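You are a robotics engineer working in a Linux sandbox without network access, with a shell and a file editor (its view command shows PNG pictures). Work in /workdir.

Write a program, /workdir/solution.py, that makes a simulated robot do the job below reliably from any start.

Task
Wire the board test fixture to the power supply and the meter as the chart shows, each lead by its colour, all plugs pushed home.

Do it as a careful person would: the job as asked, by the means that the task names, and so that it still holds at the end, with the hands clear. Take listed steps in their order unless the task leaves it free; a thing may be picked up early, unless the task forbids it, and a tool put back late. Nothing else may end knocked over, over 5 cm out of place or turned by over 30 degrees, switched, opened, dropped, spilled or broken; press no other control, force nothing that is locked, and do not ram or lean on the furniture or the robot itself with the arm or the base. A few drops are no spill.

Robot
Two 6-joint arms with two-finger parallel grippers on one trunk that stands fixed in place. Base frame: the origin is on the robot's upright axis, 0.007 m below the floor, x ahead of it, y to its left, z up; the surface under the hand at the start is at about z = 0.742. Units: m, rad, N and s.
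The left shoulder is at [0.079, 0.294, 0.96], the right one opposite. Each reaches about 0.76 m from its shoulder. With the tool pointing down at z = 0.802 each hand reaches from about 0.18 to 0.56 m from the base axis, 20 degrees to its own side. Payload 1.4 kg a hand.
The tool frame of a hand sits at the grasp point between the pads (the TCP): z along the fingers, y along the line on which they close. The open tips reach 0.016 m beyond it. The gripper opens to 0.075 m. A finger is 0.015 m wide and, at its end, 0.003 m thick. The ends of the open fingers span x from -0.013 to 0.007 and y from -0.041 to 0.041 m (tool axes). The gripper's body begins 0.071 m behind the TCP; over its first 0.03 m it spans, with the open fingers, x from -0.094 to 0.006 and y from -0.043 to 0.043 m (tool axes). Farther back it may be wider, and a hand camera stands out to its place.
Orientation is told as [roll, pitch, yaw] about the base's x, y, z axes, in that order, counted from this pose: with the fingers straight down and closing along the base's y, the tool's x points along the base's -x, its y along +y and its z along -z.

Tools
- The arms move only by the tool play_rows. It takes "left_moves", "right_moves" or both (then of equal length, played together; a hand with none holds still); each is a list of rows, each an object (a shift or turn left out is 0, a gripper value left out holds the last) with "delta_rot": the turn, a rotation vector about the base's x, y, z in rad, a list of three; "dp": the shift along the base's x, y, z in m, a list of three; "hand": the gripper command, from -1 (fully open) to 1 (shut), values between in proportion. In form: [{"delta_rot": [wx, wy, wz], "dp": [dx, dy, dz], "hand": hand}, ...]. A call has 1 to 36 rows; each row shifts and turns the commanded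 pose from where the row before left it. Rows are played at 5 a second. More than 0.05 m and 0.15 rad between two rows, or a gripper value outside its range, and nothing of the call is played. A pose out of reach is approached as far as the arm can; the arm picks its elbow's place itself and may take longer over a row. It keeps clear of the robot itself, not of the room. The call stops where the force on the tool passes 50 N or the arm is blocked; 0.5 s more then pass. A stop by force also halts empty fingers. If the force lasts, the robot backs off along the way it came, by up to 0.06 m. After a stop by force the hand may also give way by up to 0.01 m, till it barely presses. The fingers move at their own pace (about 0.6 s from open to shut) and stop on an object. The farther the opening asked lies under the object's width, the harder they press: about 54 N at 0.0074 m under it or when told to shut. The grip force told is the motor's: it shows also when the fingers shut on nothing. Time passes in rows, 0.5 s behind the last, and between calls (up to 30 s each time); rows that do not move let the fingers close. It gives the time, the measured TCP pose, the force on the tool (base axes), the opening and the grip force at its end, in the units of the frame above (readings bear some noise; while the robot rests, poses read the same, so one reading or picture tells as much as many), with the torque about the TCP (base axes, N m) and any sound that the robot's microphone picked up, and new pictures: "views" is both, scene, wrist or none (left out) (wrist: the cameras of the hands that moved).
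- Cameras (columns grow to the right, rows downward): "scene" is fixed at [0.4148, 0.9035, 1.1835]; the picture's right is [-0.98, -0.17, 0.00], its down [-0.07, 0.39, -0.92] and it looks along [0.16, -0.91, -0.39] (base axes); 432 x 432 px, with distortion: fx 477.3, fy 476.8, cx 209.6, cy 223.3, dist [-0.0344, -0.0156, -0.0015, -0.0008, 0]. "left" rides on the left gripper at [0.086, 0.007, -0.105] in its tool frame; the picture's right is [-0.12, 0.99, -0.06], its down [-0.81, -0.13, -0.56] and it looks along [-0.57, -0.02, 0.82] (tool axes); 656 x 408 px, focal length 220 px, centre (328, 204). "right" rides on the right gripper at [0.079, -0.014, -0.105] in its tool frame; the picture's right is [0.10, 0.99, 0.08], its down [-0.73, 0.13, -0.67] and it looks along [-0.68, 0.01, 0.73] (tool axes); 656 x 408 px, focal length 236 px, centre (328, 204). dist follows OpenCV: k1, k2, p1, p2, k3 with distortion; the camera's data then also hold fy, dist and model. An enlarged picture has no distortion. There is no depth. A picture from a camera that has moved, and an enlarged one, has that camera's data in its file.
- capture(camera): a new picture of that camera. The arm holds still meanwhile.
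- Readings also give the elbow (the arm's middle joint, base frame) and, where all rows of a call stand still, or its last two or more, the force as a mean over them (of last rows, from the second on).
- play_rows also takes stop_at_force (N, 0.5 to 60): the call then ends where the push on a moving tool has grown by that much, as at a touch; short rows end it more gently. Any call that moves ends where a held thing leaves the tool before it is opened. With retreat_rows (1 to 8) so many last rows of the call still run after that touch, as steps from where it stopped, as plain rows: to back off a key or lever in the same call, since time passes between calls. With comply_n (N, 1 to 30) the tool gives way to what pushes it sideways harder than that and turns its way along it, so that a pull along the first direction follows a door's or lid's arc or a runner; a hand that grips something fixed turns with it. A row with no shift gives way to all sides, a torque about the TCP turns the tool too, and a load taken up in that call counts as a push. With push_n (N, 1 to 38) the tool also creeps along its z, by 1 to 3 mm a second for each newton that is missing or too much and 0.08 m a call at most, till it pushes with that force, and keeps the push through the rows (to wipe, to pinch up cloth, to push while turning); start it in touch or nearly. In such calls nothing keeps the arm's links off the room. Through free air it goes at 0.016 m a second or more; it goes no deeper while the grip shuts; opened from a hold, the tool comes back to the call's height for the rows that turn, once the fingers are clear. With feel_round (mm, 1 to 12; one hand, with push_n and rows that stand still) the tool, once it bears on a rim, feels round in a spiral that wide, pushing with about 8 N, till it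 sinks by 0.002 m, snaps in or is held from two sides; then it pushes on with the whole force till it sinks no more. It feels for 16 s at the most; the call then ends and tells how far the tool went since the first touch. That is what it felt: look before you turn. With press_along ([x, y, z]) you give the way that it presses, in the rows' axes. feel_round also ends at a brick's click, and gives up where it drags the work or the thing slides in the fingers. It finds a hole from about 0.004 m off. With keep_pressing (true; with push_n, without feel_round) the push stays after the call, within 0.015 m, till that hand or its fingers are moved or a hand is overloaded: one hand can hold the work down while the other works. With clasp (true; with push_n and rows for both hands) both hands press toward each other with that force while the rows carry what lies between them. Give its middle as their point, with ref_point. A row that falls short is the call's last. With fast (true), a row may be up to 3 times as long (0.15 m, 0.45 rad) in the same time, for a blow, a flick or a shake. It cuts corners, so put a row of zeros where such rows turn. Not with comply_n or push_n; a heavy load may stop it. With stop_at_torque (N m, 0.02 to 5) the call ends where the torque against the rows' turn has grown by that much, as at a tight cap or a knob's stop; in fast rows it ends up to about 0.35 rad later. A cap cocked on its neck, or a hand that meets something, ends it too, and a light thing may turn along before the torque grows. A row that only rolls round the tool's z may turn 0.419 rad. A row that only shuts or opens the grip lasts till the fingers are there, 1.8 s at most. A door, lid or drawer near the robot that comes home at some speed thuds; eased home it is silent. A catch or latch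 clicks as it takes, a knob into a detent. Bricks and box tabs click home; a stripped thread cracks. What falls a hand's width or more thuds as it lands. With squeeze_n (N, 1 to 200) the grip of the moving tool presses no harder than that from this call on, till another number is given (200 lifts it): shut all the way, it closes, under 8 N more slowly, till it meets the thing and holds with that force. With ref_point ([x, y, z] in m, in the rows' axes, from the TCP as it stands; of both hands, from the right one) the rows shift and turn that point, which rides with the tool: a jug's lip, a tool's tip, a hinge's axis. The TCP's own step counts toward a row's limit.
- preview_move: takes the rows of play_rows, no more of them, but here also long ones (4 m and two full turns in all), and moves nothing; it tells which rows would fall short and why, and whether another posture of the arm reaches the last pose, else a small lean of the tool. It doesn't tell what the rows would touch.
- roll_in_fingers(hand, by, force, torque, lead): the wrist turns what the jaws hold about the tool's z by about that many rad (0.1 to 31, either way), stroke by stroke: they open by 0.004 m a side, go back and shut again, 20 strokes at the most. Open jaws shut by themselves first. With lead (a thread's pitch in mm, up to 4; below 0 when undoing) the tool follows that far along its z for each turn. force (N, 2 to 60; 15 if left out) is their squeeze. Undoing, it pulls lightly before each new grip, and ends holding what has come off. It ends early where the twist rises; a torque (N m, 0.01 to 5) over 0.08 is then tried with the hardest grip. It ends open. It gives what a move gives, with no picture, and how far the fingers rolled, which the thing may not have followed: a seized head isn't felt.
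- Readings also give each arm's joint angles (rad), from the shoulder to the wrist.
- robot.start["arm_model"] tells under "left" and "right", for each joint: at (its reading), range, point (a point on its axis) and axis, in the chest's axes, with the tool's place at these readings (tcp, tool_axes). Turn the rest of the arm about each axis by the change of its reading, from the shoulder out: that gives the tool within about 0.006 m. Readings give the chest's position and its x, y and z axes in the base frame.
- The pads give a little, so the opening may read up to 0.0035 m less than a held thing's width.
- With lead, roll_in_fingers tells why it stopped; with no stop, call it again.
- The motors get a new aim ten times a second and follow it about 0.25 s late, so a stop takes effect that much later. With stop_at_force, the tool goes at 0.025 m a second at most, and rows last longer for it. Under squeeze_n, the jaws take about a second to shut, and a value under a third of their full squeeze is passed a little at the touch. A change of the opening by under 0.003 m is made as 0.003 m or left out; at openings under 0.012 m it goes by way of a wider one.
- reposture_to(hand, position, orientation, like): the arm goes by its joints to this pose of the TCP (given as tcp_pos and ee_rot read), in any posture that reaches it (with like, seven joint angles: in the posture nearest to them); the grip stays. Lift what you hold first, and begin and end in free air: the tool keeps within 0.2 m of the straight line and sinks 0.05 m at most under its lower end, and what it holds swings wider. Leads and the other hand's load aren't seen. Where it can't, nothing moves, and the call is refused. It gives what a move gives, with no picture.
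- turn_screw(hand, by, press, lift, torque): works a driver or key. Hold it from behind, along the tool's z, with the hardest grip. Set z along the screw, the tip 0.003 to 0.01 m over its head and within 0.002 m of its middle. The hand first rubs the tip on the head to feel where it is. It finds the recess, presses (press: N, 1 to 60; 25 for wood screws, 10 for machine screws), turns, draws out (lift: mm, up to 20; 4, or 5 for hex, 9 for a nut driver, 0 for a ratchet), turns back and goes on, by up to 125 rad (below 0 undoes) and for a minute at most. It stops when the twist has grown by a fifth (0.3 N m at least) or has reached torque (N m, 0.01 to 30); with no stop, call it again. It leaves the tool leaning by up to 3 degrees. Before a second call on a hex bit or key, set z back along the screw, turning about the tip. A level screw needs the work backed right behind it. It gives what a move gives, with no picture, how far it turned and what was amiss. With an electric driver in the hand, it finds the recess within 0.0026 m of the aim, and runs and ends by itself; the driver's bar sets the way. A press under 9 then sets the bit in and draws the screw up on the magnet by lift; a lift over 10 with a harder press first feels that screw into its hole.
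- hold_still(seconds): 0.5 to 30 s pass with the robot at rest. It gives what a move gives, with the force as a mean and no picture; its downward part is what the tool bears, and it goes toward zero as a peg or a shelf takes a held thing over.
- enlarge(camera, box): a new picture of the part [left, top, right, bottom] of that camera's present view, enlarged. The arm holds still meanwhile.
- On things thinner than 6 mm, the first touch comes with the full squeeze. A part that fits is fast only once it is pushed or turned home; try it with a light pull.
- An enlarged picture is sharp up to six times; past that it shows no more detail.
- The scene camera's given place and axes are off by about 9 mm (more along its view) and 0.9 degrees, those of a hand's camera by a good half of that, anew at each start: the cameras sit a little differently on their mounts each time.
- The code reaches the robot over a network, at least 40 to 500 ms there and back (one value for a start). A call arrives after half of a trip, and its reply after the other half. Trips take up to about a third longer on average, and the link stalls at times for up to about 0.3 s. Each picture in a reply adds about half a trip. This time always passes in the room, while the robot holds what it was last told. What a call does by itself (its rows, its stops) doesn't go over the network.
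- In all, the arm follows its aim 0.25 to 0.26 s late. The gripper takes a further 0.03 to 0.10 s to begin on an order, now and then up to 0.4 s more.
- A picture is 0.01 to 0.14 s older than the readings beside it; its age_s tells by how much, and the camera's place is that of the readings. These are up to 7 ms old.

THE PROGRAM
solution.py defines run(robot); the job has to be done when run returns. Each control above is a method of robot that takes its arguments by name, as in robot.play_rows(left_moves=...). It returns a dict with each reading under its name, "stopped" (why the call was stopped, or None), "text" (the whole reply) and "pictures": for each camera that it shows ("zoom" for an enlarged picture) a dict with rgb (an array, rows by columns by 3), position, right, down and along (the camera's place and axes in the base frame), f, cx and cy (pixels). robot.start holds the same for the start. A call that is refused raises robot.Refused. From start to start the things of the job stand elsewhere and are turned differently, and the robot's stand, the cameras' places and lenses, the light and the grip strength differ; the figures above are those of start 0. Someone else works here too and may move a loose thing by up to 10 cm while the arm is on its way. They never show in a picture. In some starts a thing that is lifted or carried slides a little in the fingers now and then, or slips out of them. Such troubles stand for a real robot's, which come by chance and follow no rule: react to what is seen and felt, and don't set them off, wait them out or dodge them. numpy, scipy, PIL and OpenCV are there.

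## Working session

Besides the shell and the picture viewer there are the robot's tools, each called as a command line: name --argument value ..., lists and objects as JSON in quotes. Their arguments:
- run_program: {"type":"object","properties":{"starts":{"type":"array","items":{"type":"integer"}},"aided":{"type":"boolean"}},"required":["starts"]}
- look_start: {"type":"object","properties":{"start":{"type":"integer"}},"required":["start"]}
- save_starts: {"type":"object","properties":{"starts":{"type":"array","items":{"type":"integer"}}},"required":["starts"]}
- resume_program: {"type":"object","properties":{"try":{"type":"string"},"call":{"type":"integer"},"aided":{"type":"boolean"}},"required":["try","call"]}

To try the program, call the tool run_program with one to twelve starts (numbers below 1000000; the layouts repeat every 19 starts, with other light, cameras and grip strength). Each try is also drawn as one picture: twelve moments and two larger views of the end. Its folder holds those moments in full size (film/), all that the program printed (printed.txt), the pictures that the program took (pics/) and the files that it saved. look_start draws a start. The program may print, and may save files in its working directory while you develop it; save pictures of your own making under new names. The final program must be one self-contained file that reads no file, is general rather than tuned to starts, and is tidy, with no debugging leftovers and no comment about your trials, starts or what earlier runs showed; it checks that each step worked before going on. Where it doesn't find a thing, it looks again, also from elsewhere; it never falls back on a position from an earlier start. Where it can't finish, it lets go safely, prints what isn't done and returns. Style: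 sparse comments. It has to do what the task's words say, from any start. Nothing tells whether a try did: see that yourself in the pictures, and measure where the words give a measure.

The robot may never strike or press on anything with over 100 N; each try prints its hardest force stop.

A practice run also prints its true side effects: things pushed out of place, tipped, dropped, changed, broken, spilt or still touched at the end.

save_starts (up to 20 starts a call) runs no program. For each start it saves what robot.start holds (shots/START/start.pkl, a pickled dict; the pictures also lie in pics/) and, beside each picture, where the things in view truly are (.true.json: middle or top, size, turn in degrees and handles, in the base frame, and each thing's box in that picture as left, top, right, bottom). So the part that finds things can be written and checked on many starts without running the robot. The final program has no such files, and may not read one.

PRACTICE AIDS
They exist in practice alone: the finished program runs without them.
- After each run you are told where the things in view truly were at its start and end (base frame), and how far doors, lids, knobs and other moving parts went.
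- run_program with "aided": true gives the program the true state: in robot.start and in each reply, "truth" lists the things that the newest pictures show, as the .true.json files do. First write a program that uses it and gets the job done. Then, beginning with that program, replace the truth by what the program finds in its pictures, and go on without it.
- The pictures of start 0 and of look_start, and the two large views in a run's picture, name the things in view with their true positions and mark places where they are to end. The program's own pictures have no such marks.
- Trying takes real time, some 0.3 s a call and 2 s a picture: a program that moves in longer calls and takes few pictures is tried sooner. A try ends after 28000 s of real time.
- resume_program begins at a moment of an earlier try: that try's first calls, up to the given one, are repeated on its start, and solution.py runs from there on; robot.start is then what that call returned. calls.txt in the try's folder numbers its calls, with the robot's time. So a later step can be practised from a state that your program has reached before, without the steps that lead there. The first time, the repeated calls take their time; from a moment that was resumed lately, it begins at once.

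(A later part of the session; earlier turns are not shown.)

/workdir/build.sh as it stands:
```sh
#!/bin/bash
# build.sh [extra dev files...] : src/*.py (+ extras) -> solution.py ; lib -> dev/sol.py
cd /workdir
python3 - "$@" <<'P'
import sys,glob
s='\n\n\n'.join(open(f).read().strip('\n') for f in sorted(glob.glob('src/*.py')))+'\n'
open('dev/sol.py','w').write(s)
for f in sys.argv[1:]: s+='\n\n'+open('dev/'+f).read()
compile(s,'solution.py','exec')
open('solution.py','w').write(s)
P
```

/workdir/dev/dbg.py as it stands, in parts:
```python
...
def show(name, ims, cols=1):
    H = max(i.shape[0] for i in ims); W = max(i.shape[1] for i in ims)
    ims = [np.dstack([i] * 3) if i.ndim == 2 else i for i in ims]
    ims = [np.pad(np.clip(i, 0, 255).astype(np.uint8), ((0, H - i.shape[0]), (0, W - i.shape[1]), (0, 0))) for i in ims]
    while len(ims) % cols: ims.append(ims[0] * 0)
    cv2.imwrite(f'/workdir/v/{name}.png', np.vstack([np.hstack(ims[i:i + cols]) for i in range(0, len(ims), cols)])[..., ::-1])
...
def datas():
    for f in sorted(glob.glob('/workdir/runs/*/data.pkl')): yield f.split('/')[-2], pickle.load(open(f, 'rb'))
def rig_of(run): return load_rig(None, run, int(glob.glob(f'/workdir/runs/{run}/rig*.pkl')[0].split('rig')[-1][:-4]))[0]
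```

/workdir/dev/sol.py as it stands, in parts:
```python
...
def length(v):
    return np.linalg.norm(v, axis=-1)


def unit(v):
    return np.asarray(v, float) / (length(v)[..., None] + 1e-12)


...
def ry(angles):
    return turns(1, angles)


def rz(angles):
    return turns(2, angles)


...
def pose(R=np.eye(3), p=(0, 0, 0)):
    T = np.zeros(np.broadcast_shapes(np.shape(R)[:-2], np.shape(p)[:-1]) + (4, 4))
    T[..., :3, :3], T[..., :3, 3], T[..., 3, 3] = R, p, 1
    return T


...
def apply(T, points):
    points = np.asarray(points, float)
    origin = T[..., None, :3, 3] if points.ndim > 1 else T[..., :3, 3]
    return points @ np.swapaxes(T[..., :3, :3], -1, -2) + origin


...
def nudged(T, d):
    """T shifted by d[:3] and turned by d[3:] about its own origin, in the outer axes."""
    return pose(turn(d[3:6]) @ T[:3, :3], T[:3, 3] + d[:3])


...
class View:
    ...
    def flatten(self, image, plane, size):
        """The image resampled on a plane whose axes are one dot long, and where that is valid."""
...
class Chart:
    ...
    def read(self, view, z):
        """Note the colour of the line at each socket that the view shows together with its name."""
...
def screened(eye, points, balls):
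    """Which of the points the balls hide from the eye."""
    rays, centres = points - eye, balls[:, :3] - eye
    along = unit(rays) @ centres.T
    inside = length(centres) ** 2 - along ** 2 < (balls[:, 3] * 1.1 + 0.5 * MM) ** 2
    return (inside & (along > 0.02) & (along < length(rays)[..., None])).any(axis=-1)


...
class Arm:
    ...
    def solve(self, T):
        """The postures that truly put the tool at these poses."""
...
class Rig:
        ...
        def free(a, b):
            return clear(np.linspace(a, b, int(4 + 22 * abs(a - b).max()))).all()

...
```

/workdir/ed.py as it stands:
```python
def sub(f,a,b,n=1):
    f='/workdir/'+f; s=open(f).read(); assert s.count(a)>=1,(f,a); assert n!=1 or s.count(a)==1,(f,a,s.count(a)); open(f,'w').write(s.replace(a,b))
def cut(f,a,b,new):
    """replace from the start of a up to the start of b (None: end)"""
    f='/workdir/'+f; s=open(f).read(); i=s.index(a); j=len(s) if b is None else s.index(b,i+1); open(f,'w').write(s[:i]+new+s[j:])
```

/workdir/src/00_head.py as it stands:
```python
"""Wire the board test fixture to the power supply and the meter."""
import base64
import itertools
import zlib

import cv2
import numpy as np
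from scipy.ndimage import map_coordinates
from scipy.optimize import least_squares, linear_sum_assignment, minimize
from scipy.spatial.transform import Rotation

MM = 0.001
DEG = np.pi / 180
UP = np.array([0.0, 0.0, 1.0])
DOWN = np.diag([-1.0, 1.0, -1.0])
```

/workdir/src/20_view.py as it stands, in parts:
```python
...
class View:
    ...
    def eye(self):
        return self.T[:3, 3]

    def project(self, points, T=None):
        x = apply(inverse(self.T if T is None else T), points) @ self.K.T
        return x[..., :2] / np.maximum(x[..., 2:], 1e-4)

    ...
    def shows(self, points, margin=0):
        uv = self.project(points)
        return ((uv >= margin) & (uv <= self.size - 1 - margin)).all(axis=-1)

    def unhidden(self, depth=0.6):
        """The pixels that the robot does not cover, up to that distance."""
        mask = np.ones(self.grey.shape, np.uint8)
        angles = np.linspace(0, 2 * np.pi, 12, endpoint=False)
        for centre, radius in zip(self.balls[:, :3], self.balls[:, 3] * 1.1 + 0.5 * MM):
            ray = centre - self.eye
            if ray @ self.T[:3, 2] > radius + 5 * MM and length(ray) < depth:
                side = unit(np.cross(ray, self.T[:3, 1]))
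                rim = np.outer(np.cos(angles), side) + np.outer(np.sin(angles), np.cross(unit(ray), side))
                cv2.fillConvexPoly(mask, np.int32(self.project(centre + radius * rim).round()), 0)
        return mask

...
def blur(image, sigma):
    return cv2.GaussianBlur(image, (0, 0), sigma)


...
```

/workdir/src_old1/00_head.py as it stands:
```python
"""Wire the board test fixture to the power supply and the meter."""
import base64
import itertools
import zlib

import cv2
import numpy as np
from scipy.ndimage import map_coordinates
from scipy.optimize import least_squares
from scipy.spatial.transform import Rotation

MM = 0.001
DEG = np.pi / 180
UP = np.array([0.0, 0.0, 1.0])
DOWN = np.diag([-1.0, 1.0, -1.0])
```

View /workdir/v/a.png

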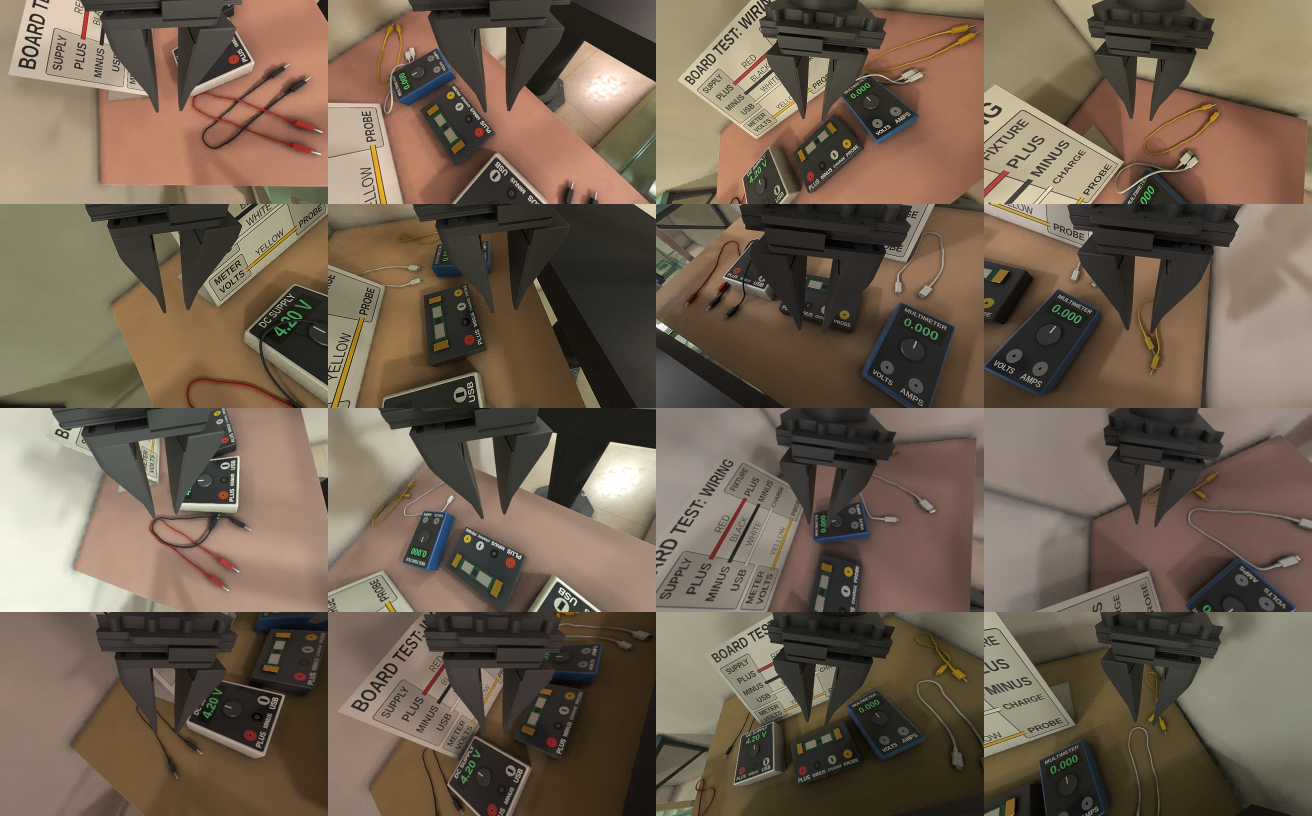

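View /workdir/v/b.png

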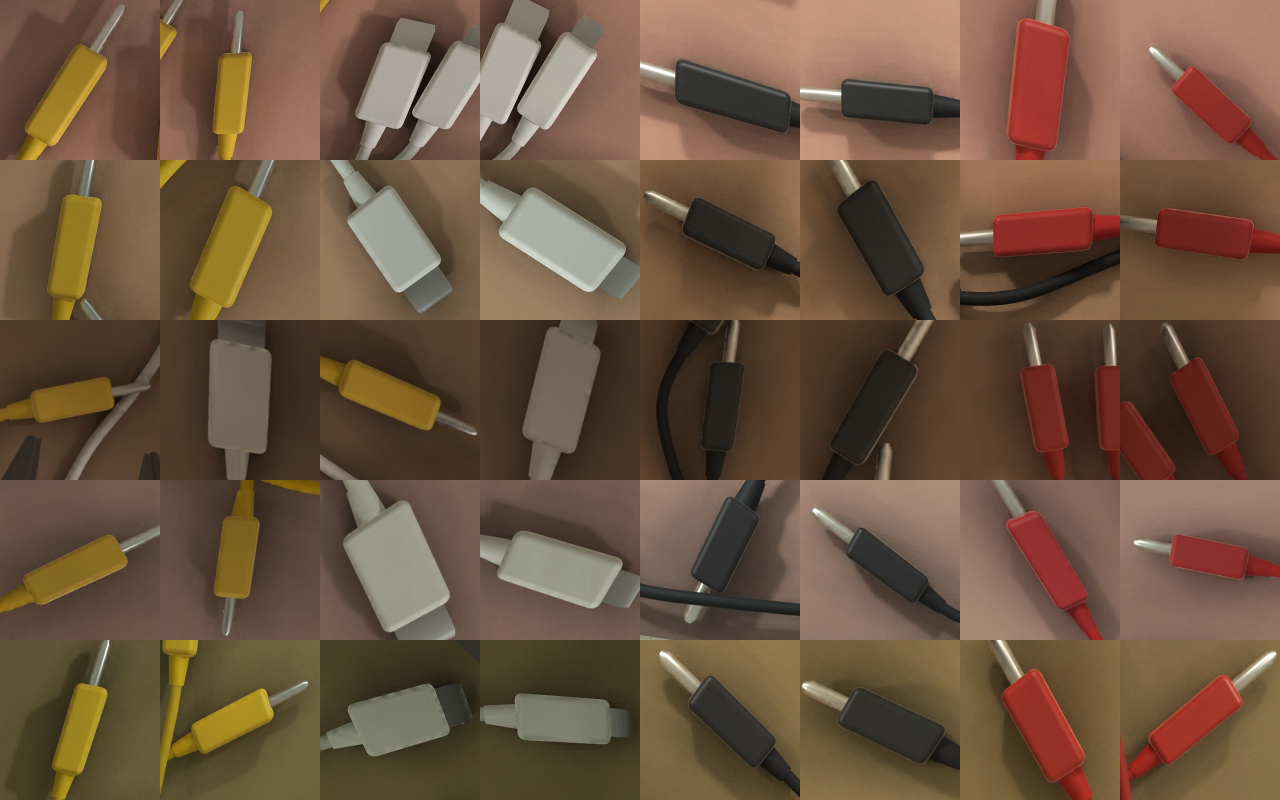

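```bash
cd /workdir && cat > src/45_plug.py <<'P'
# ---------------------------------------------------------------- plugs

# Thickness, width and length of the body and of the metal, in mm at scale 1.
PLUGS = {"banana": (10, 10, 24, 4, 4, 14), "USB": (8, 15, 24, 4.5, 12, 9), "CHARGE": (7, 12, 24, 2.6, 8.3, 6.5)}
RELIEF = [3.3, 2.0, 10.0, 1.5]
ROUND = unit(np.array([d for d in itertools.product(range(-2, 3), repeat=3) if np.abs(d).max() == 2]))


def rounded(low, high, radius):
    corners = np.array(list(itertools.product(*zip(np.add(low, radius), np.subtract(high, radius)))))
    return (corners[:, None] + radius * ROUND).reshape(-1, 3)


def ring(radius, z):
    return rz(np.arange(24) * 15 * DEG)[..., 0] * radius + z * UP


class Plug:
    """One end of a lead. Its frame lies in the body's front face: z toward the tip, y along the width."""

    def __init__(self, colour, socket, scale):
        self.colour, self.socket = colour, socket
        self.kind = socket[1] if socket[1] in PLUGS else "banana"
        t, w, long, metal_t, metal_w, metal = np.array(PLUGS[self.kind]) * MM * scale
        self.size, self.metal = np.array([t, w, long]), metal
        r0, r1, back, edge = np.array(RELIEF) * MM * scale
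        if self.kind == "banana":
            tip = np.vstack([ring(metal_w / 2, 0), ring(metal_w / 2, metal - 3 * MM), ring(metal_w / 4, metal)])
        else:
            tip = rounded((-metal_t / 2, -metal_w / 2, -MM), (metal_t / 2, metal_w / 2, metal), 0.8 * MM)
        self.parts = [rounded((-t / 2, -w / 2, -long), (t / 2, w / 2, 0), edge),
                      np.vstack([ring(r0, -long), ring(r1, -long - back)]), tip]
        self.balls = np.array([(0, 0, z, w / 2) for z in np.linspace(-long - 5 * MM, metal - 4 * MM, 5)])
        self.T = self.mate = None
        self.home = False

    def outline(self, view, T):
        """Visible points of the outline in the plug's frame, their outward normals in the picture, and their parts."""
        points, normals, hulls = [], [], []
        for part in self.parts:
            uv = view.project(apply(T, part))
            order = cv2.convexHull(np.float32(uv), returnPoints=False)[:, 0]
            order = np.r_[order, order[0]]
            sides = np.diff(uv[order], axis=0)
            way = np.r_[0, np.cumsum(length(sides) + 1e-9)]
            marks = np.arange(0, way[-1], 0.6 * MM * view.f / length(T[:3, 3] - view.eye))[:300]
            outward = unit(sides[:, ::-1] * [1, -1])
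            points.append(np.array([np.interp(marks, way, x) for x in part[order].T]).T)
            normals.append(outward[np.searchsorted(way, marks, "right") - 1])
            hulls.append((outward, (outward * uv[order[:-1]]).sum(axis=1)))
        parts = np.repeat(range(3), [len(p) for p in points])
        points, normals = np.vstack(points), np.vstack(normals)
        world = apply(T, points)
        keep = view.shows(world, 3) & ~screened(view.eye, world, view.balls) & (points[:, 2] > self.parts[1][-1, 2] + 0.1 * MM)
        for i, (outward, offset) in enumerate(hulls):
            keep &= (parts == i) | ((view.project(world) @ outward.T - offset).max(axis=1) > 1.5)
        return points[keep], normals[keep], parts[keep]

    def edges(self, view, T, offsets):
        """For each point of the outline: how well the picture shows an edge at each offset, and how the point moves."""
        points, normals, parts = self.outline(view, T)
        if (parts < 2).sum() < 8:
            return np.zeros((0, len(offsets))), np.zeros((0, 8)), parts[:0]
        gain = view.f / ((T[:3, 3] - view.eye) @ view.T[:3, 2])
        uv = view.project(apply(T, points))
        span = max(1.2, 0.22 * MM * gain)
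        inner, outer = (view.sample(uv[:, None] + normals[:, None] * (offsets * gain + d)[:, None]) for d in (-span, span))
        own = np.median(view.sample((uv - normals * 2.5 * MM * gain)[None, parts < 2])[0], axis=0)

        def unlike(a, b, shade):
            d = a - b
            mean = d.mean(axis=-1)
            return np.hypot(length(d - mean[..., None]), shade * mean)

        step = unlike(inner, outer, 0.7)
        near, far = unlike(inner, own, 0.25), unlike(outer, own, 0.25)
        plastic = (np.maximum(far - near, 0) + 0.25 * step) / (1 + (near / 0.5) ** 2)
        strength = np.where(parts[:, None] < 2, plastic, 0.8 * step)
        crest = cv2.dilate(strength, np.ones((1, 2 * int(2 * span / gain / (offsets[1] - offsets[0])) + 1)))
        score = (strength / (crest + 1e-6)) ** 3 * crest ** 2 / (crest ** 2 + 0.07 ** 2)
        moves = [((view.project(apply(T @ nudged(pose(), d), points)) - uv) * normals).sum(axis=1) for d in np.eye(6) * 1e-5]
        return score, np.c_[np.transpose(moves) / (1e-5 * gain), normals], parts

    def fit(self, views, prior, spread, plays=None):
        """The pose that best explains the views, and the share of each part's outline that they show there.

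        spread is how far the prior may be off, in the plug's axes; plays is how far each view may be off.
        """
        plays = np.repeat(plays or [0.05 * MM] * len(views), 2)
        spread = np.r_[spread, plays]
        random, z = np.random.default_rng(0), np.zeros(len(spread))
        pitch = 0.1 * MM
        for reach, rounds in ((7 * MM, ((1.1, 0.7), (0.5, 0.5), (0.25, 0.3))), (3 * MM, ((0.3, 0.4), (0.12, 0.2))),
                              (2 * MM, ()), (2 * MM, ())):
            reach += abs(z[6:] * plays).max() * 1.5
            offsets = np.arange(-reach, reach, pitch)
            T = prior @ nudged(pose(), (z * spread)[:6])
            scores, moves, parts = zip(*(self.edges(view, T, offsets) for view in views))
            J = np.c_[np.vstack(moves)[:, :6], block_diag(*(m[:, 6:] for m in moves))] * spread
            score, parts = np.vstack(scores), np.concatenate(parts)
            if not len(parts):
                return prior, np.zeros(3)
            zero, rows = J[:, :6] @ z[:6], np.arange(len(J))

            def columns(z):
                return np.clip(np.int32((z @ J.T - zero + reach) / pitch + 0.5), 0, len(offsets) - 1)

            for scatter, width in rounds:
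                wide = cv2.GaussianBlur(score, (0, 1), width * MM / pitch) * width / 0.25
                tries = z + np.r_[0, np.ones(2499)][:, None] * random.normal(0, scatter, (2500, len(z)))
                z = tries[np.argmax(wide[rows, columns(tries)].sum(axis=1) - 0.7 * (tries ** 2).sum(axis=1))]
            for width in (0.35 * MM, 0.25 * MM, 0.25 * MM):
                now = J @ z - zero
                best = np.argmax(score * (abs(offsets - now[:, None]) < 2 * width), axis=1)
                weight = score[rows, best] / (1 + ((offsets[best] - now) / (0.6 * width)) ** 2) / (0.3 * MM) ** 2
                z = np.linalg.solve(J.T * weight @ J + np.eye(len(z)), J.T * weight @ (offsets[best] + zero))
        shown = cv2.dilate(score, np.ones((1, 5)))[rows, columns(z)]
        self.debug = z * spread, J, offsets[best] + zero - J @ z, weight, parts
        return prior @ nudged(pose(), (z * spread)[:6]), np.bincount(parts, shown, 3) / (np.bincount(parts, minlength=3) + 2)
P
python3 - <<'P'
from ed import *
sub('src/00_head.py','from scipy.ndimage import map_coordinates','from scipy.linalg import block_diag')
sub('src/20_view.py','''    def unhidden(''','''    def sample(self, pixels):
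        """The logarithm of the colour at a grid of pixels."""
        smooth = blur(np.float32(self.rgb), 0.8)
        return np.log(cv2.remap(smooth, np.float32(pixels), None, cv2.INTER_LINEAR, borderMode=cv2.BORDER_REPLICATE) + 12)

    def unhidden(''')
P
./build.sh; cd dev; cat >> dbg.py <<'P'
def overlay(v, plug, T, size=300, out=300, T0=None):
    k = out / size; c = v.project(apply(T, [0, 0, -.008])); im = cv2.resize(cv2.getRectSubPix(v.rgb, (size, size), tuple(np.clip(c,0,v.size-1))), (out, out), interpolation=cv2.INTER_CUBIC if k > 1 else cv2.INTER_AREA); c=np.clip(c,0,v.size-1)
    for TT, col in ((T0, (0, 0, 255)), (T, (0, 255, 0))):
        if TT is None: continue
        for u in np.int32(np.round((v.project(apply(TT, plug.outline(v, TT)[0])) - c) * k + (out - 1) / 2)):
            if 0 <= u.min() and u.max() < out: im[u[1], u[0]] = col
    return im
def lying(p, h): return pose(rz(h) @ ry(np.pi / 2), p) @ pose(p=(0, 0, .007))
P
cat > t11.py <<'P'
from dbg import *
ims=[];R=[]
for n,D in datas():
    rig=rig_of(n); b=rig.bench
    for t,vs in D['close']:
        if not vs: continue
        col=t['name'].split()[0]; p=apply(D['W'],t['centre']); best=[]
        for k in (['USB','CHARGE'] if col=='white' else ['PLUS']):
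            pl=Plug(col,('x',k),b.scale); T0=lying(p,(t['yaw']+90)*DEG); t0=time.time()
            T,q=pl.fit(vs,T0,np.r_[1.5e-3,2.5e-3,2.5e-3,.12,.04,.1],[.0005]*len(vs)); best.append((q.sum()+q[0],pl,T,q,time.time()-t0))
        _,pl,T,q,dt=max(best,key=lambda x:x[0]); R.append((n,pl,T,vs,b.scale))
        print(n[-2:],col[0],pl.kind[0],q.round(2),(pl.debug[0]*1000).round(1),[round(x[0],2) for x in best],round(dt,2))
        if n[-2:] in('19','25','36'): ims+=[overlay(v,pl,T,320,160) for v in vs]
pickle.dump(R,open('/tmp/fits.pkl','wb')); show('a',ims,8)
P
python3 t11.py | awk 'NR<=8 || (NR>38 && NR<=47)'
```

```text
19 y b [0.89 0.65 0.42] [-1.2  0.8  0.6 25.8 -5.9 12.5 -0.1  0.4 -0.4 -0.1] [np.float64(2.84)] 0.12
19 y b [0.84 0.91 0.38] [ -0.9   1.6  -1.1  11.3   7.4 -24.   -0.5  -0.1  -0.    0.1] [np.float64(2.97)] 0.12
19 w U [0.85 0.85 0.5 ] [  0.5   1.7   1.6  12.1  57.5 155.4  -0.1   0.6  -0.7  -0.5] [np.float64(3.05), np.float64(1.44)] 0.11
19 w C [0.76 0.67 0.35] [ -2.2   1.3   2.6 -16.4 -17.2 240.8   0.    0.1  -0.2  -0.1] [np.float64(1.65), np.float64(2.54)] 0.1
19 b b [0.8  0.89 0.46] [ 0.1  3.1  0.3  5.2  3.3 18.4 -0.3 -0.   0.4  0.2] [np.float64(2.94)] 0.13
19 b b [0.63 0.84 0.45] [-0.4  5.3  2.  11.3 -3.3 17.8  0.2  0.5  0.  -0.4] [np.float64(2.55)] 0.11
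19 r b [0.8  0.63 0.5 ] [  1.5  -0.2  -0.5  -2.4  37.  -22.5  -0.3  -0.5   0.7  -0.2] [np.float64(2.73)] 0.11
19 r b [0.84 0.71 0.65] [  0.3   3.1  -2.8   2.7  21.3 -34.5   0.1   0.6  -0.   -0.4] [np.float64(3.04)] 0.1
22 r b [0.82 0.84 0.52] [-0.2 -2.6  2.   8.7  4.2 15.3  0.5  0.5 -0.4 -0.4] [np.float64(3.0)] 0.11
22 b b [0.44 0.63 0.37] [ -1.8  -0.4   0.8 -11.5  59.6  91.8  -0.1   0.1   0.1   0.2] [np.float64(1.87)] 0.1
25 y b [0.79 0.9  0.45] [ -0.4   0.3   0.3   0.6   0.7 -15.   -0.1  -0.1   0.    0.1] [np.float64(2.94)] 0.11
25 w U [0.65 0.75 0.29] [ -3.    0.9   1.6   9.3 -11.8  72.8   0.7  -0.3  -0.4  -0.1] [np.float64(2.34), np.float64(1.38)] 0.11
25 y b [0.82 0.82 0.37] [-0.4  0.3  1.4  0.8  4.5 -7.  -0.2  0.5 -0.1 -0.4] [np.float64(2.83)] 0.11
25 w C [0.63 0.77 0.3 ] [ -1.4   0.8   4.6   2.1 -23.6 204.2   0.6   0.4  -0.4  -0.3] [np.float64(1.44), np.float64(2.34)] 0.1
25 b b [0.66 0.82 0.75] [ -0.4  -1.    2.1  -6.5   4.2 -35.5  -0.1   0.1   0.1  -0.2] [np.float64(2.88)] 0.11
25 b b [0.63 0.45 0.77] [ -1.5   0.2   1.8   8.2 -11.7  32.7  -0.1   0.    0.1   0.2] [np.float64(2.47)] 0.1
25 r b [0.81 0.65 0.73] [-1.3 -1.3  1.5  0.6  2.1 -9.5 -0.3  0.4  0.1 -0.2] [np.float64(3.01)] 0.1
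```

View /workdir/v/a.png

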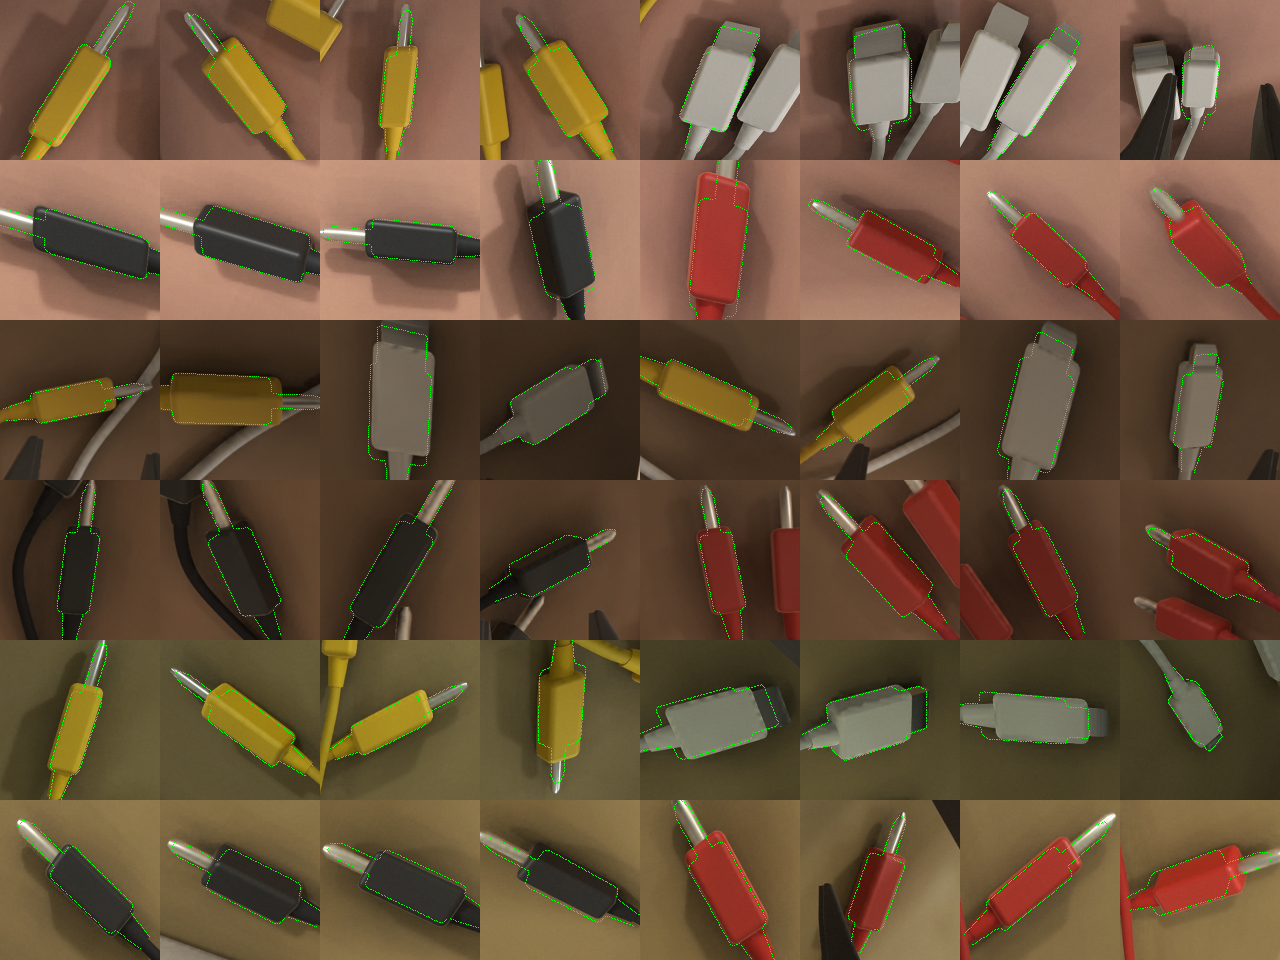

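```bash
cd /workdir/dev; cat > t12.py <<'P'
from dbg import *
R=pickle.load(open('/tmp/fits.pkl','rb')); ims=[]
for kind,col in(('banana','red'),('banana','yellow'),('USB','white'),('CHARGE','white')):
    L=[(abs(unit(v.eye-T[:3,3])@T[:3,2])+.3*abs(unit(v.eye-T[:3,3])@T[:3,1]),n,pl,T,v,s) for n,pl,T,vs,s in R for v in vs if pl.kind==kind and pl.colour==col]
    for a,n,pl,T,v,s in sorted(L,key=lambda x:x[0])[:4]:
        d=1e-4*s; P=T@pose(np.c_[[0,0,d],[0,d,0],[d,0,0]],(0,-100*d,-420*d))
        im=np.clip(v.flatten(v.rgb,P,(620,200))[0]*(220/np.percentile(v.rgb,99.5)),0,255).astype(np.uint8)
        for x in range(20,620,10): im[:(12 if (x-420)%50==0 else 5),x]=(0,255,255)
        im[:25,420]=255
        for y in range(0,200,10): im[y,:(12 if y%50==0 else 5)]=(0,255,255)
        cv2.putText(im,f'{n[-2:]} s{s:.3f} a{a:.2f}',(20,195),0,.5,(255,255,255)); ims.append(im)
show('a',ims,2)
P
python3 t12.py
```

```text
Traceback (most recent call last):
  File "/workdir/dev/t12.py", line 7, in <module>
    im=np.clip(v.flatten(v.rgb,P,(620,200))[0]*(220/np.percentile(v.rgb,99.5)),0,255).astype(np.uint8)
               ~~~~~~~~~^^^^^^^^^^^^^^^^^^^
  File "/workdir/dev/sol.py", line 276, in flatten
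    valid = cv2.warpPerspective(np.full(self.grey.shape, 255, np.uint8), H, size, flags=flags) == 255
                                        ^^^^^^^^^^^^^^^
AttributeError: 'NoneType' object has no attribute 'shape'
```

View /workdir/v/a.png

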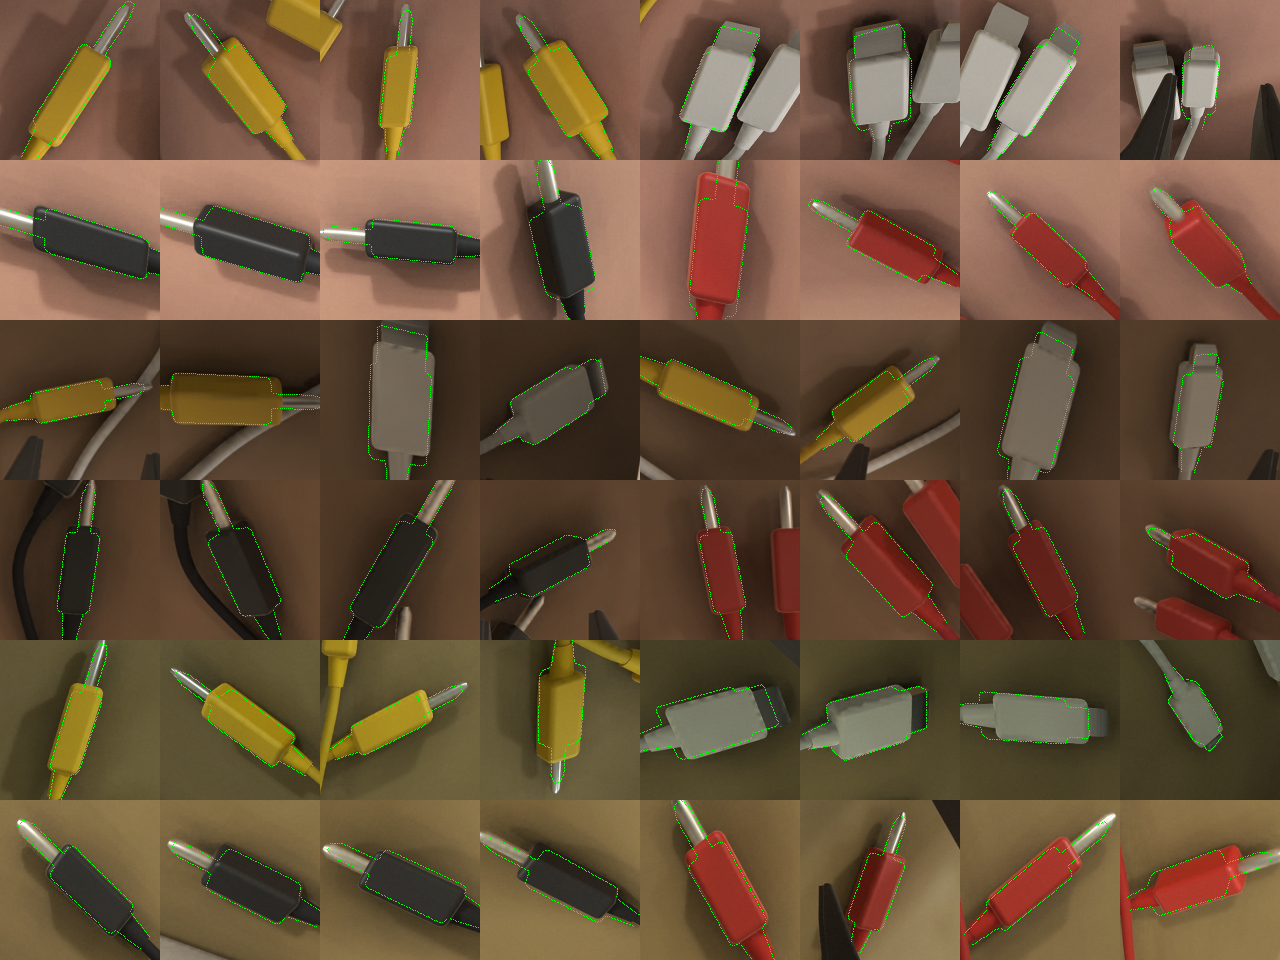

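```bash
cd /workdir/dev; sed -i 's/im=np.clip(v.flatten/unstrip(v); im=np.clip(v.flatten/' t12.py; python3 t12.py; python3 - <<'P'
from dbg import *
for n,D in datas():
    s=rig_of(n).bench.scale
    print(n[-2:],round(s,3),sorted({(t['name'][0],)+tuple(int(round(x*1000)) for x in t['size']) for t,_ in D['close']}))
P
```

```text
19 1.015 [('b', 11, 11, 50), ('r', 11, 11, 50), ('w', 13, 8, 42), ('w', 16, 9, 45), ('y', 11, 11, 50)]
29 1.047 [('b', 11, 11, 51), ('r', 11, 11, 51), ('w', 13, 8, 43), ('w', 16, 9, 46), ('y', 11, 11, 51)]
35 0.987 [('b', 10, 10, 48), ('r', 10, 10, 48), ('w', 12, 8, 41), ('w', 15, 8, 43), ('y', 10, 10, 48)]
21 1.014 [('b', 11, 11, 49), ('r', 11, 11, 49), ('w', 13, 8, 42), ('w', 15, 9, 44), ('y', 11, 11, 49)]
22 1.003 [('b', 10, 10, 48), ('r', 10, 10, 48), ('w', 12, 8, 41), ('w', 15, 9, 44), ('y', 10, 10, 48)]
25 1.012 [('b', 11, 11, 49), ('r', 11, 11, 49), ('w', 13, 8, 42), ('w', 15, 9, 44), ('y', 11, 11, 49)]
30 0.971 [('b', 10, 10, 47), ('r', 10, 10, 47), ('w', 12, 7, 40), ('w', 15, 8, 43), ('y', 10, 10, 47)]
33 0.976 [('b', 10, 10, 48), ('r', 10, 10, 48), ('w', 12, 7, 41), ('w', 15, 8, 43), ('y', 10, 10, 48)]
36 1.041 [('b', 11, 11, 51), ('r', 11, 11, 51), ('w', 13, 8, 43), ('w', 16, 9, 46), ('y', 11, 11, 51)]
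```

View /workdir/v/a.png

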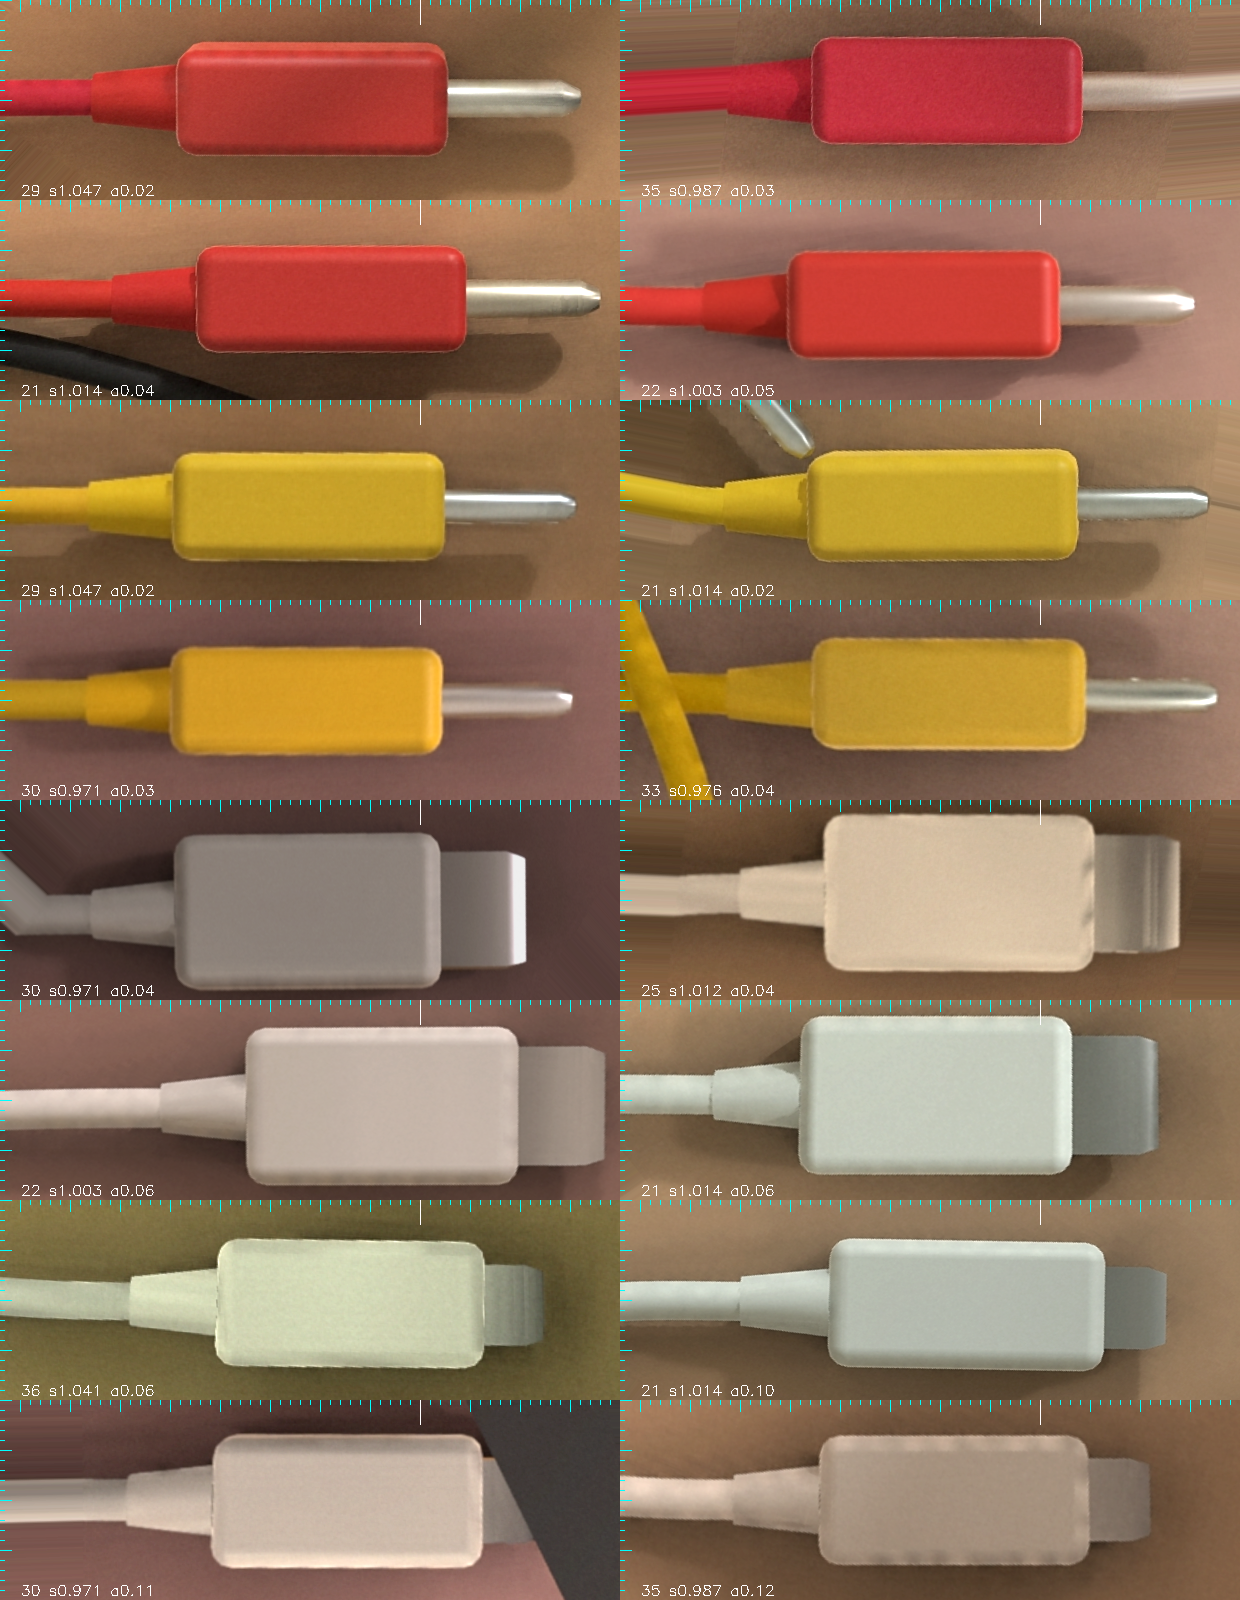

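```bash
cd /workdir; python3 - <<'P'
from ed import *
cut('src/45_plug.py','PLUGS = ','ROUND = ','''PLUGS = {"banana": (10.45, 10.45, 26.6, 3.6, 3.6, 13.3), "USB": (8.55, 15.2, 26.6, 4.3, 11.4, 8.55),
         "CHARGE": (7.6, 12.35, 26.6, 2.6, 8.0, 6.2)}
''')
sub('src/45_plug.py',"        r0, r1, back, edge = np.array(RELIEF) * MM * scale\n","")
sub('src/45_plug.py',"metal - 3 * MM), ring(metal_w / 4, metal)","metal - 2 * MM), ring(metal_w / 5, metal)")
sub('src/45_plug.py',"0), edge),","0), 1.8 * MM),")
sub('src/45_plug.py',"ring(r0, -long), ring(r1, -long - back)","ring(3.25 * MM, -long), ring(2.35 * MM, -long * 1.32)")
P
./build.sh; cd dev; sed -i 's/(0, 0, .007))/(0, 0, .012))/' dbg.py; python3 t11.py > /tmp/o; python3 - <<'P'
import re
L=open('/tmp/o').read().replace('np.float64','').split('\n')[:-1]
L.sort(key=lambda l: float(l.split('[')[1].split()[0]))
print('\n'.join(L[:8]+L[len(L)//2:len(L)//2+2]+[l for l in L if ' w ' in l][:18:3]))
P
```

```text
30 b b [0.48 0.79 0.54] [   2.5    0.3   -1.    -5.9  -22.6 -189.7   -0.8    0.8   -0.3   -1.1] [(2.28)] 0.09
30 b b [0.57 0.66 0.52] [  3.4   2.8   3.6 -15.6 -55.  -14.3   0.1   0.1   0.1  -0.1] [(2.31)] 0.1
22 b b [0.68 0.45 0.47] [ 3.4 -0.9 -1.5  6.1 -9.  30.6  0.7  0.4  0.3 -1.1] [(2.28)] 0.1
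25 b b [0.68 0.59 0.92] [  0.2  -0.2  -1.2   3.3 -23.6 -18.6  -0.5  -0.4  -0.    0.6] [(2.87)] 0.1
30 y b [0.69 0.79 0.52] [ -1.3  -1.   -2.7   8.1 -23.9  20.4  -1.1  -0.6   0.8   1. ] [(2.69)] 0.1
22 y b [0.71 0.72 0.48] [ 2.6  3.7  2.6 15.9 -3.8 32.1  0.3 -0.  -0.3  0.1] [(2.62)] 0.09
25 b b [0.72 0.82 0.79] [ 0.5 -0.8 -0.8 -3.   5.8 30.   0.1 -0.  -0.1  0.1] [(3.06)] 0.1
22 w C [0.73 0.84 0.43] [ -0.9  -1.4   5.8   7.9  -9.4 128.9  -0.2   0.2  -0.1  -0.2] [(1.01), (2.72)] 0.09
22 r b [0.88 0.94 0.56] [ 1.9 -1.7 -1.  11.2 -1.6 -9.   0.1 -0.6 -0.3  0.1] [(3.26)] 0.1
30 y b [0.88 0.87 0.56] [  3.8  -1.9  -3.7   0.  -19.3 -44.    0.5  -0.1  -0.3   0.2] [(3.19)] 0.09
22 w C [0.73 0.84 0.43] [ -0.9  -1.4   5.8   7.9  -9.4 128.9  -0.2   0.2  -0.1  -0.2] [(1.01), (2.72)] 0.09
25 w U [0.81 0.81 0.64] [-2.8  0.8 -0.  11.2  6.2 40.8  0.7 -0.6 -0.9  0.4] [(3.07), (1.34)] 0.1
36 w C [0.83 0.59 0.58] [ -2.    0.1   0.6  10.4  13.8 -15.5   0.8   0.1  -0.8  -0.3] [(1.48), (2.83)] 0.09
19 w U [0.9  0.81 0.87] [-1.   1.8 -0.2  4.6  5.4 58.4 -0.3  0.9 -0.8 -0.8] [(3.49), (1.73)] 0.1
21 w U [0.92 0.69 0.73] [ -0.3  -0.5   0.3   5.3 -15.2 -96.1  -0.8   0.8   0.   -0.5] [(3.25), (1.55)] 0.1
30 w C [0.93 0.91 0.52] [  -1.    -1.2   -0.1   -0.2    7.8 -128.2    0.7   -0.    -0.7   -0.3] [(1.53), (3.29)] 0.1
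```

View /workdir/v/a.png

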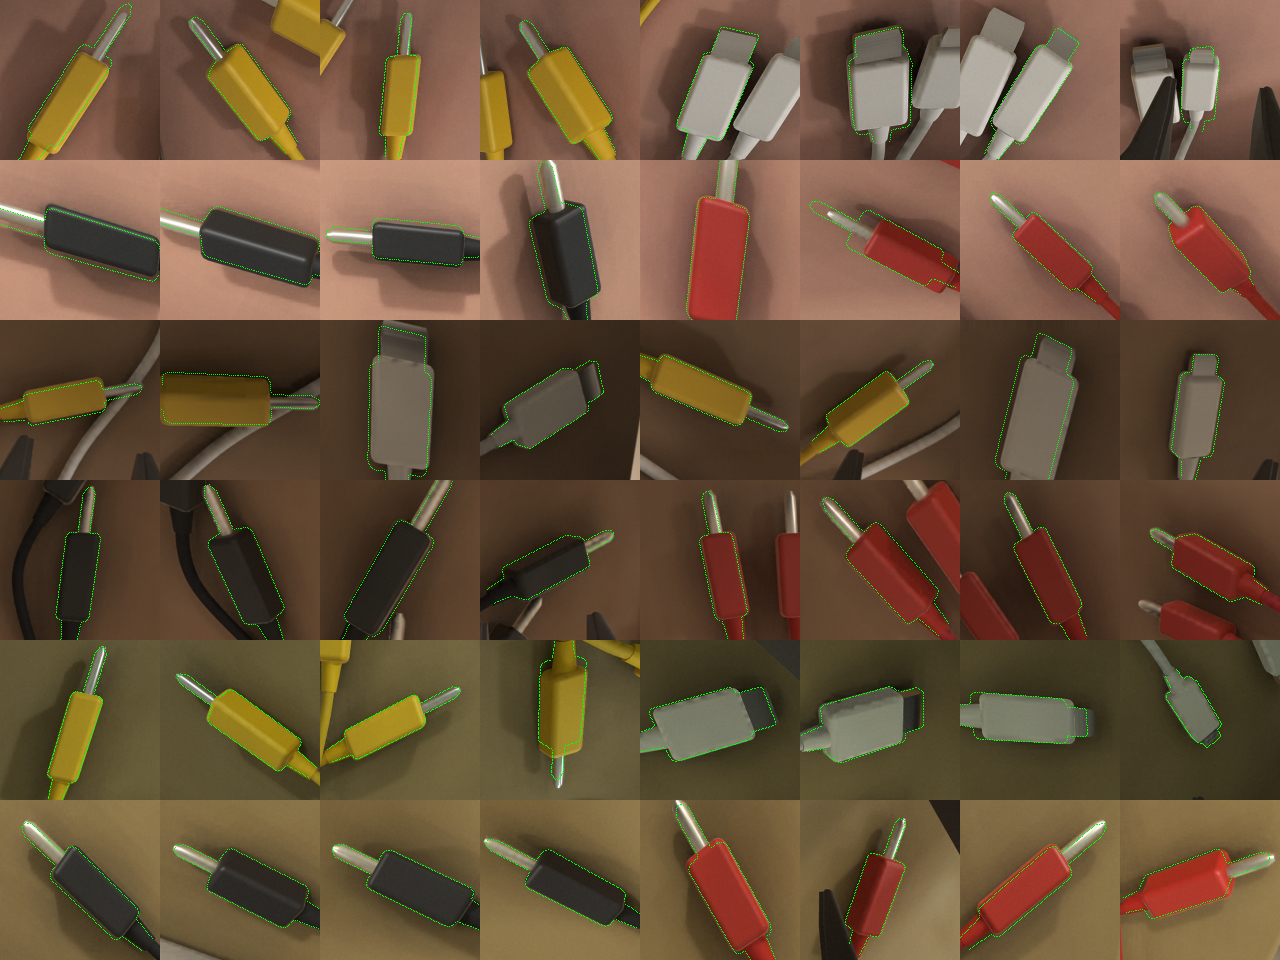

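```bash
cd /workdir; python3 - <<'P'
from ed import *
cut('src/45_plug.py','        for reach, rounds in','            offsets = np','''        for reach, rounds in SEARCH:
            reach = reach * MM + abs(z[6:] * plays).max() * 1.5
''')
sub('src/45_plug.py',"ROUND = ","""# The passes of a fit: how far it looks in mm, and the scatter and the blur in mm of each round of tries.
SEARCH = ((9, ((1.3, 0.8), (1.0, 0.6), (0.6, 0.5), (0.3, 0.3))), (6, ((1.0, 0.4), (0.4, 0.4), (0.15, 0.2))), (2, ()), (2, ()))
ROUND = """)
sub('src/45_plug.py',"""                tries = z + np.r_[0, np.ones(2499)][:, None] * random.normal(0, scatter, (2500, len(z)))
""","""                free = random.random((3000, len(z))) < np.linspace(0, 1, 3000)[:, None]
                tries = z + free * random.normal(0, scatter, free.shape)
""")
sub('dev/t11.py',"[.0005]","[.002]")
sub('dev/t11.py',"R.append((n,pl,T,vs,b.scale))","R.append((n,pl,T,vs,b.scale)); pl.q=q; pl.h=(apply(T,[0,0,-.013])[2]-b.z-pl.size[0]/2)*1000")
P
./build.sh; cd dev; cat >> t11.py <<'P'
d=np.array([length(pl.debug[0][6:].reshape(-1,2)).sum()*1000 for n,pl,T,vs,s in R]); print('disagree',np.percentile(d,[25,50,75,90,100]).round(1)); print('h',np.percentile([r[1].h for r in R],[0,10,25,50,75,90,100]).round(1)); print('q',np.percentile([r[1].q for r in R],[0,10,50],axis=0).round(2))
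for i in np.argsort(-d)[:6]: print(R[i][0],R[i][1].colour,d[i].round(1),R[i][1].q.round(2),[v.q.round(1).tolist() for v in R[i][3]])
P
python3 t11.py | tail -11
```

```text
disagree [2.4 2.9 3.6 4.2 6. ]
h [-4.9 -2.8 -2.4 -1.9 -0.   1.9  5.1]
q [[0.54 0.36 0.33]
 [0.72 0.53 0.48]
 [0.85 0.81 0.62]]
021_start25 white 6.0 [0.68 0.67 0.57] [[-0.1, 0.3, 2.2, 1.1, 1.4, -0.8], [0.1, 0.6, 2.0, 1.1, 1.8, -1.5]]
021_start36 red 5.8 [0.84 0.48 0.79] [[-0.5, 0.5, 1.8, 1.1, 1.6, -0.5], [-1.1, 0.2, 2.2, 0.7, 1.1, -0.9]]
021_start36 black 5.4 [0.76 0.83 0.77] [[0.1, 0.7, 1.5, 1.0, 1.7, -0.8], [-0.2, 0.7, 1.5, 1.3, 1.4, -1.6]]
021_start36 yellow 4.8 [0.86 0.44 0.4 ] [[-0.1, 1.0, 0.9, 1.4, 1.7, 0.2], [0.1, 1.1, 0.8, 1.4, 1.5, -1.4]]
021_start25 white 4.7 [0.84 0.88 0.71] [[0.1, 0.6, 1.8, 1.2, 1.4, -0.6], [-0.4, 0.6, 1.9, 1.3, 1.2, -1.1]]
021_start22 red 4.6 [0.85 0.94 0.53] [[0.4, 0.2, 2.4, 0.2, 2.0, -1.5], [-0.2, 0.3, 2.0, 0.6, 1.3, -1.8]]
```

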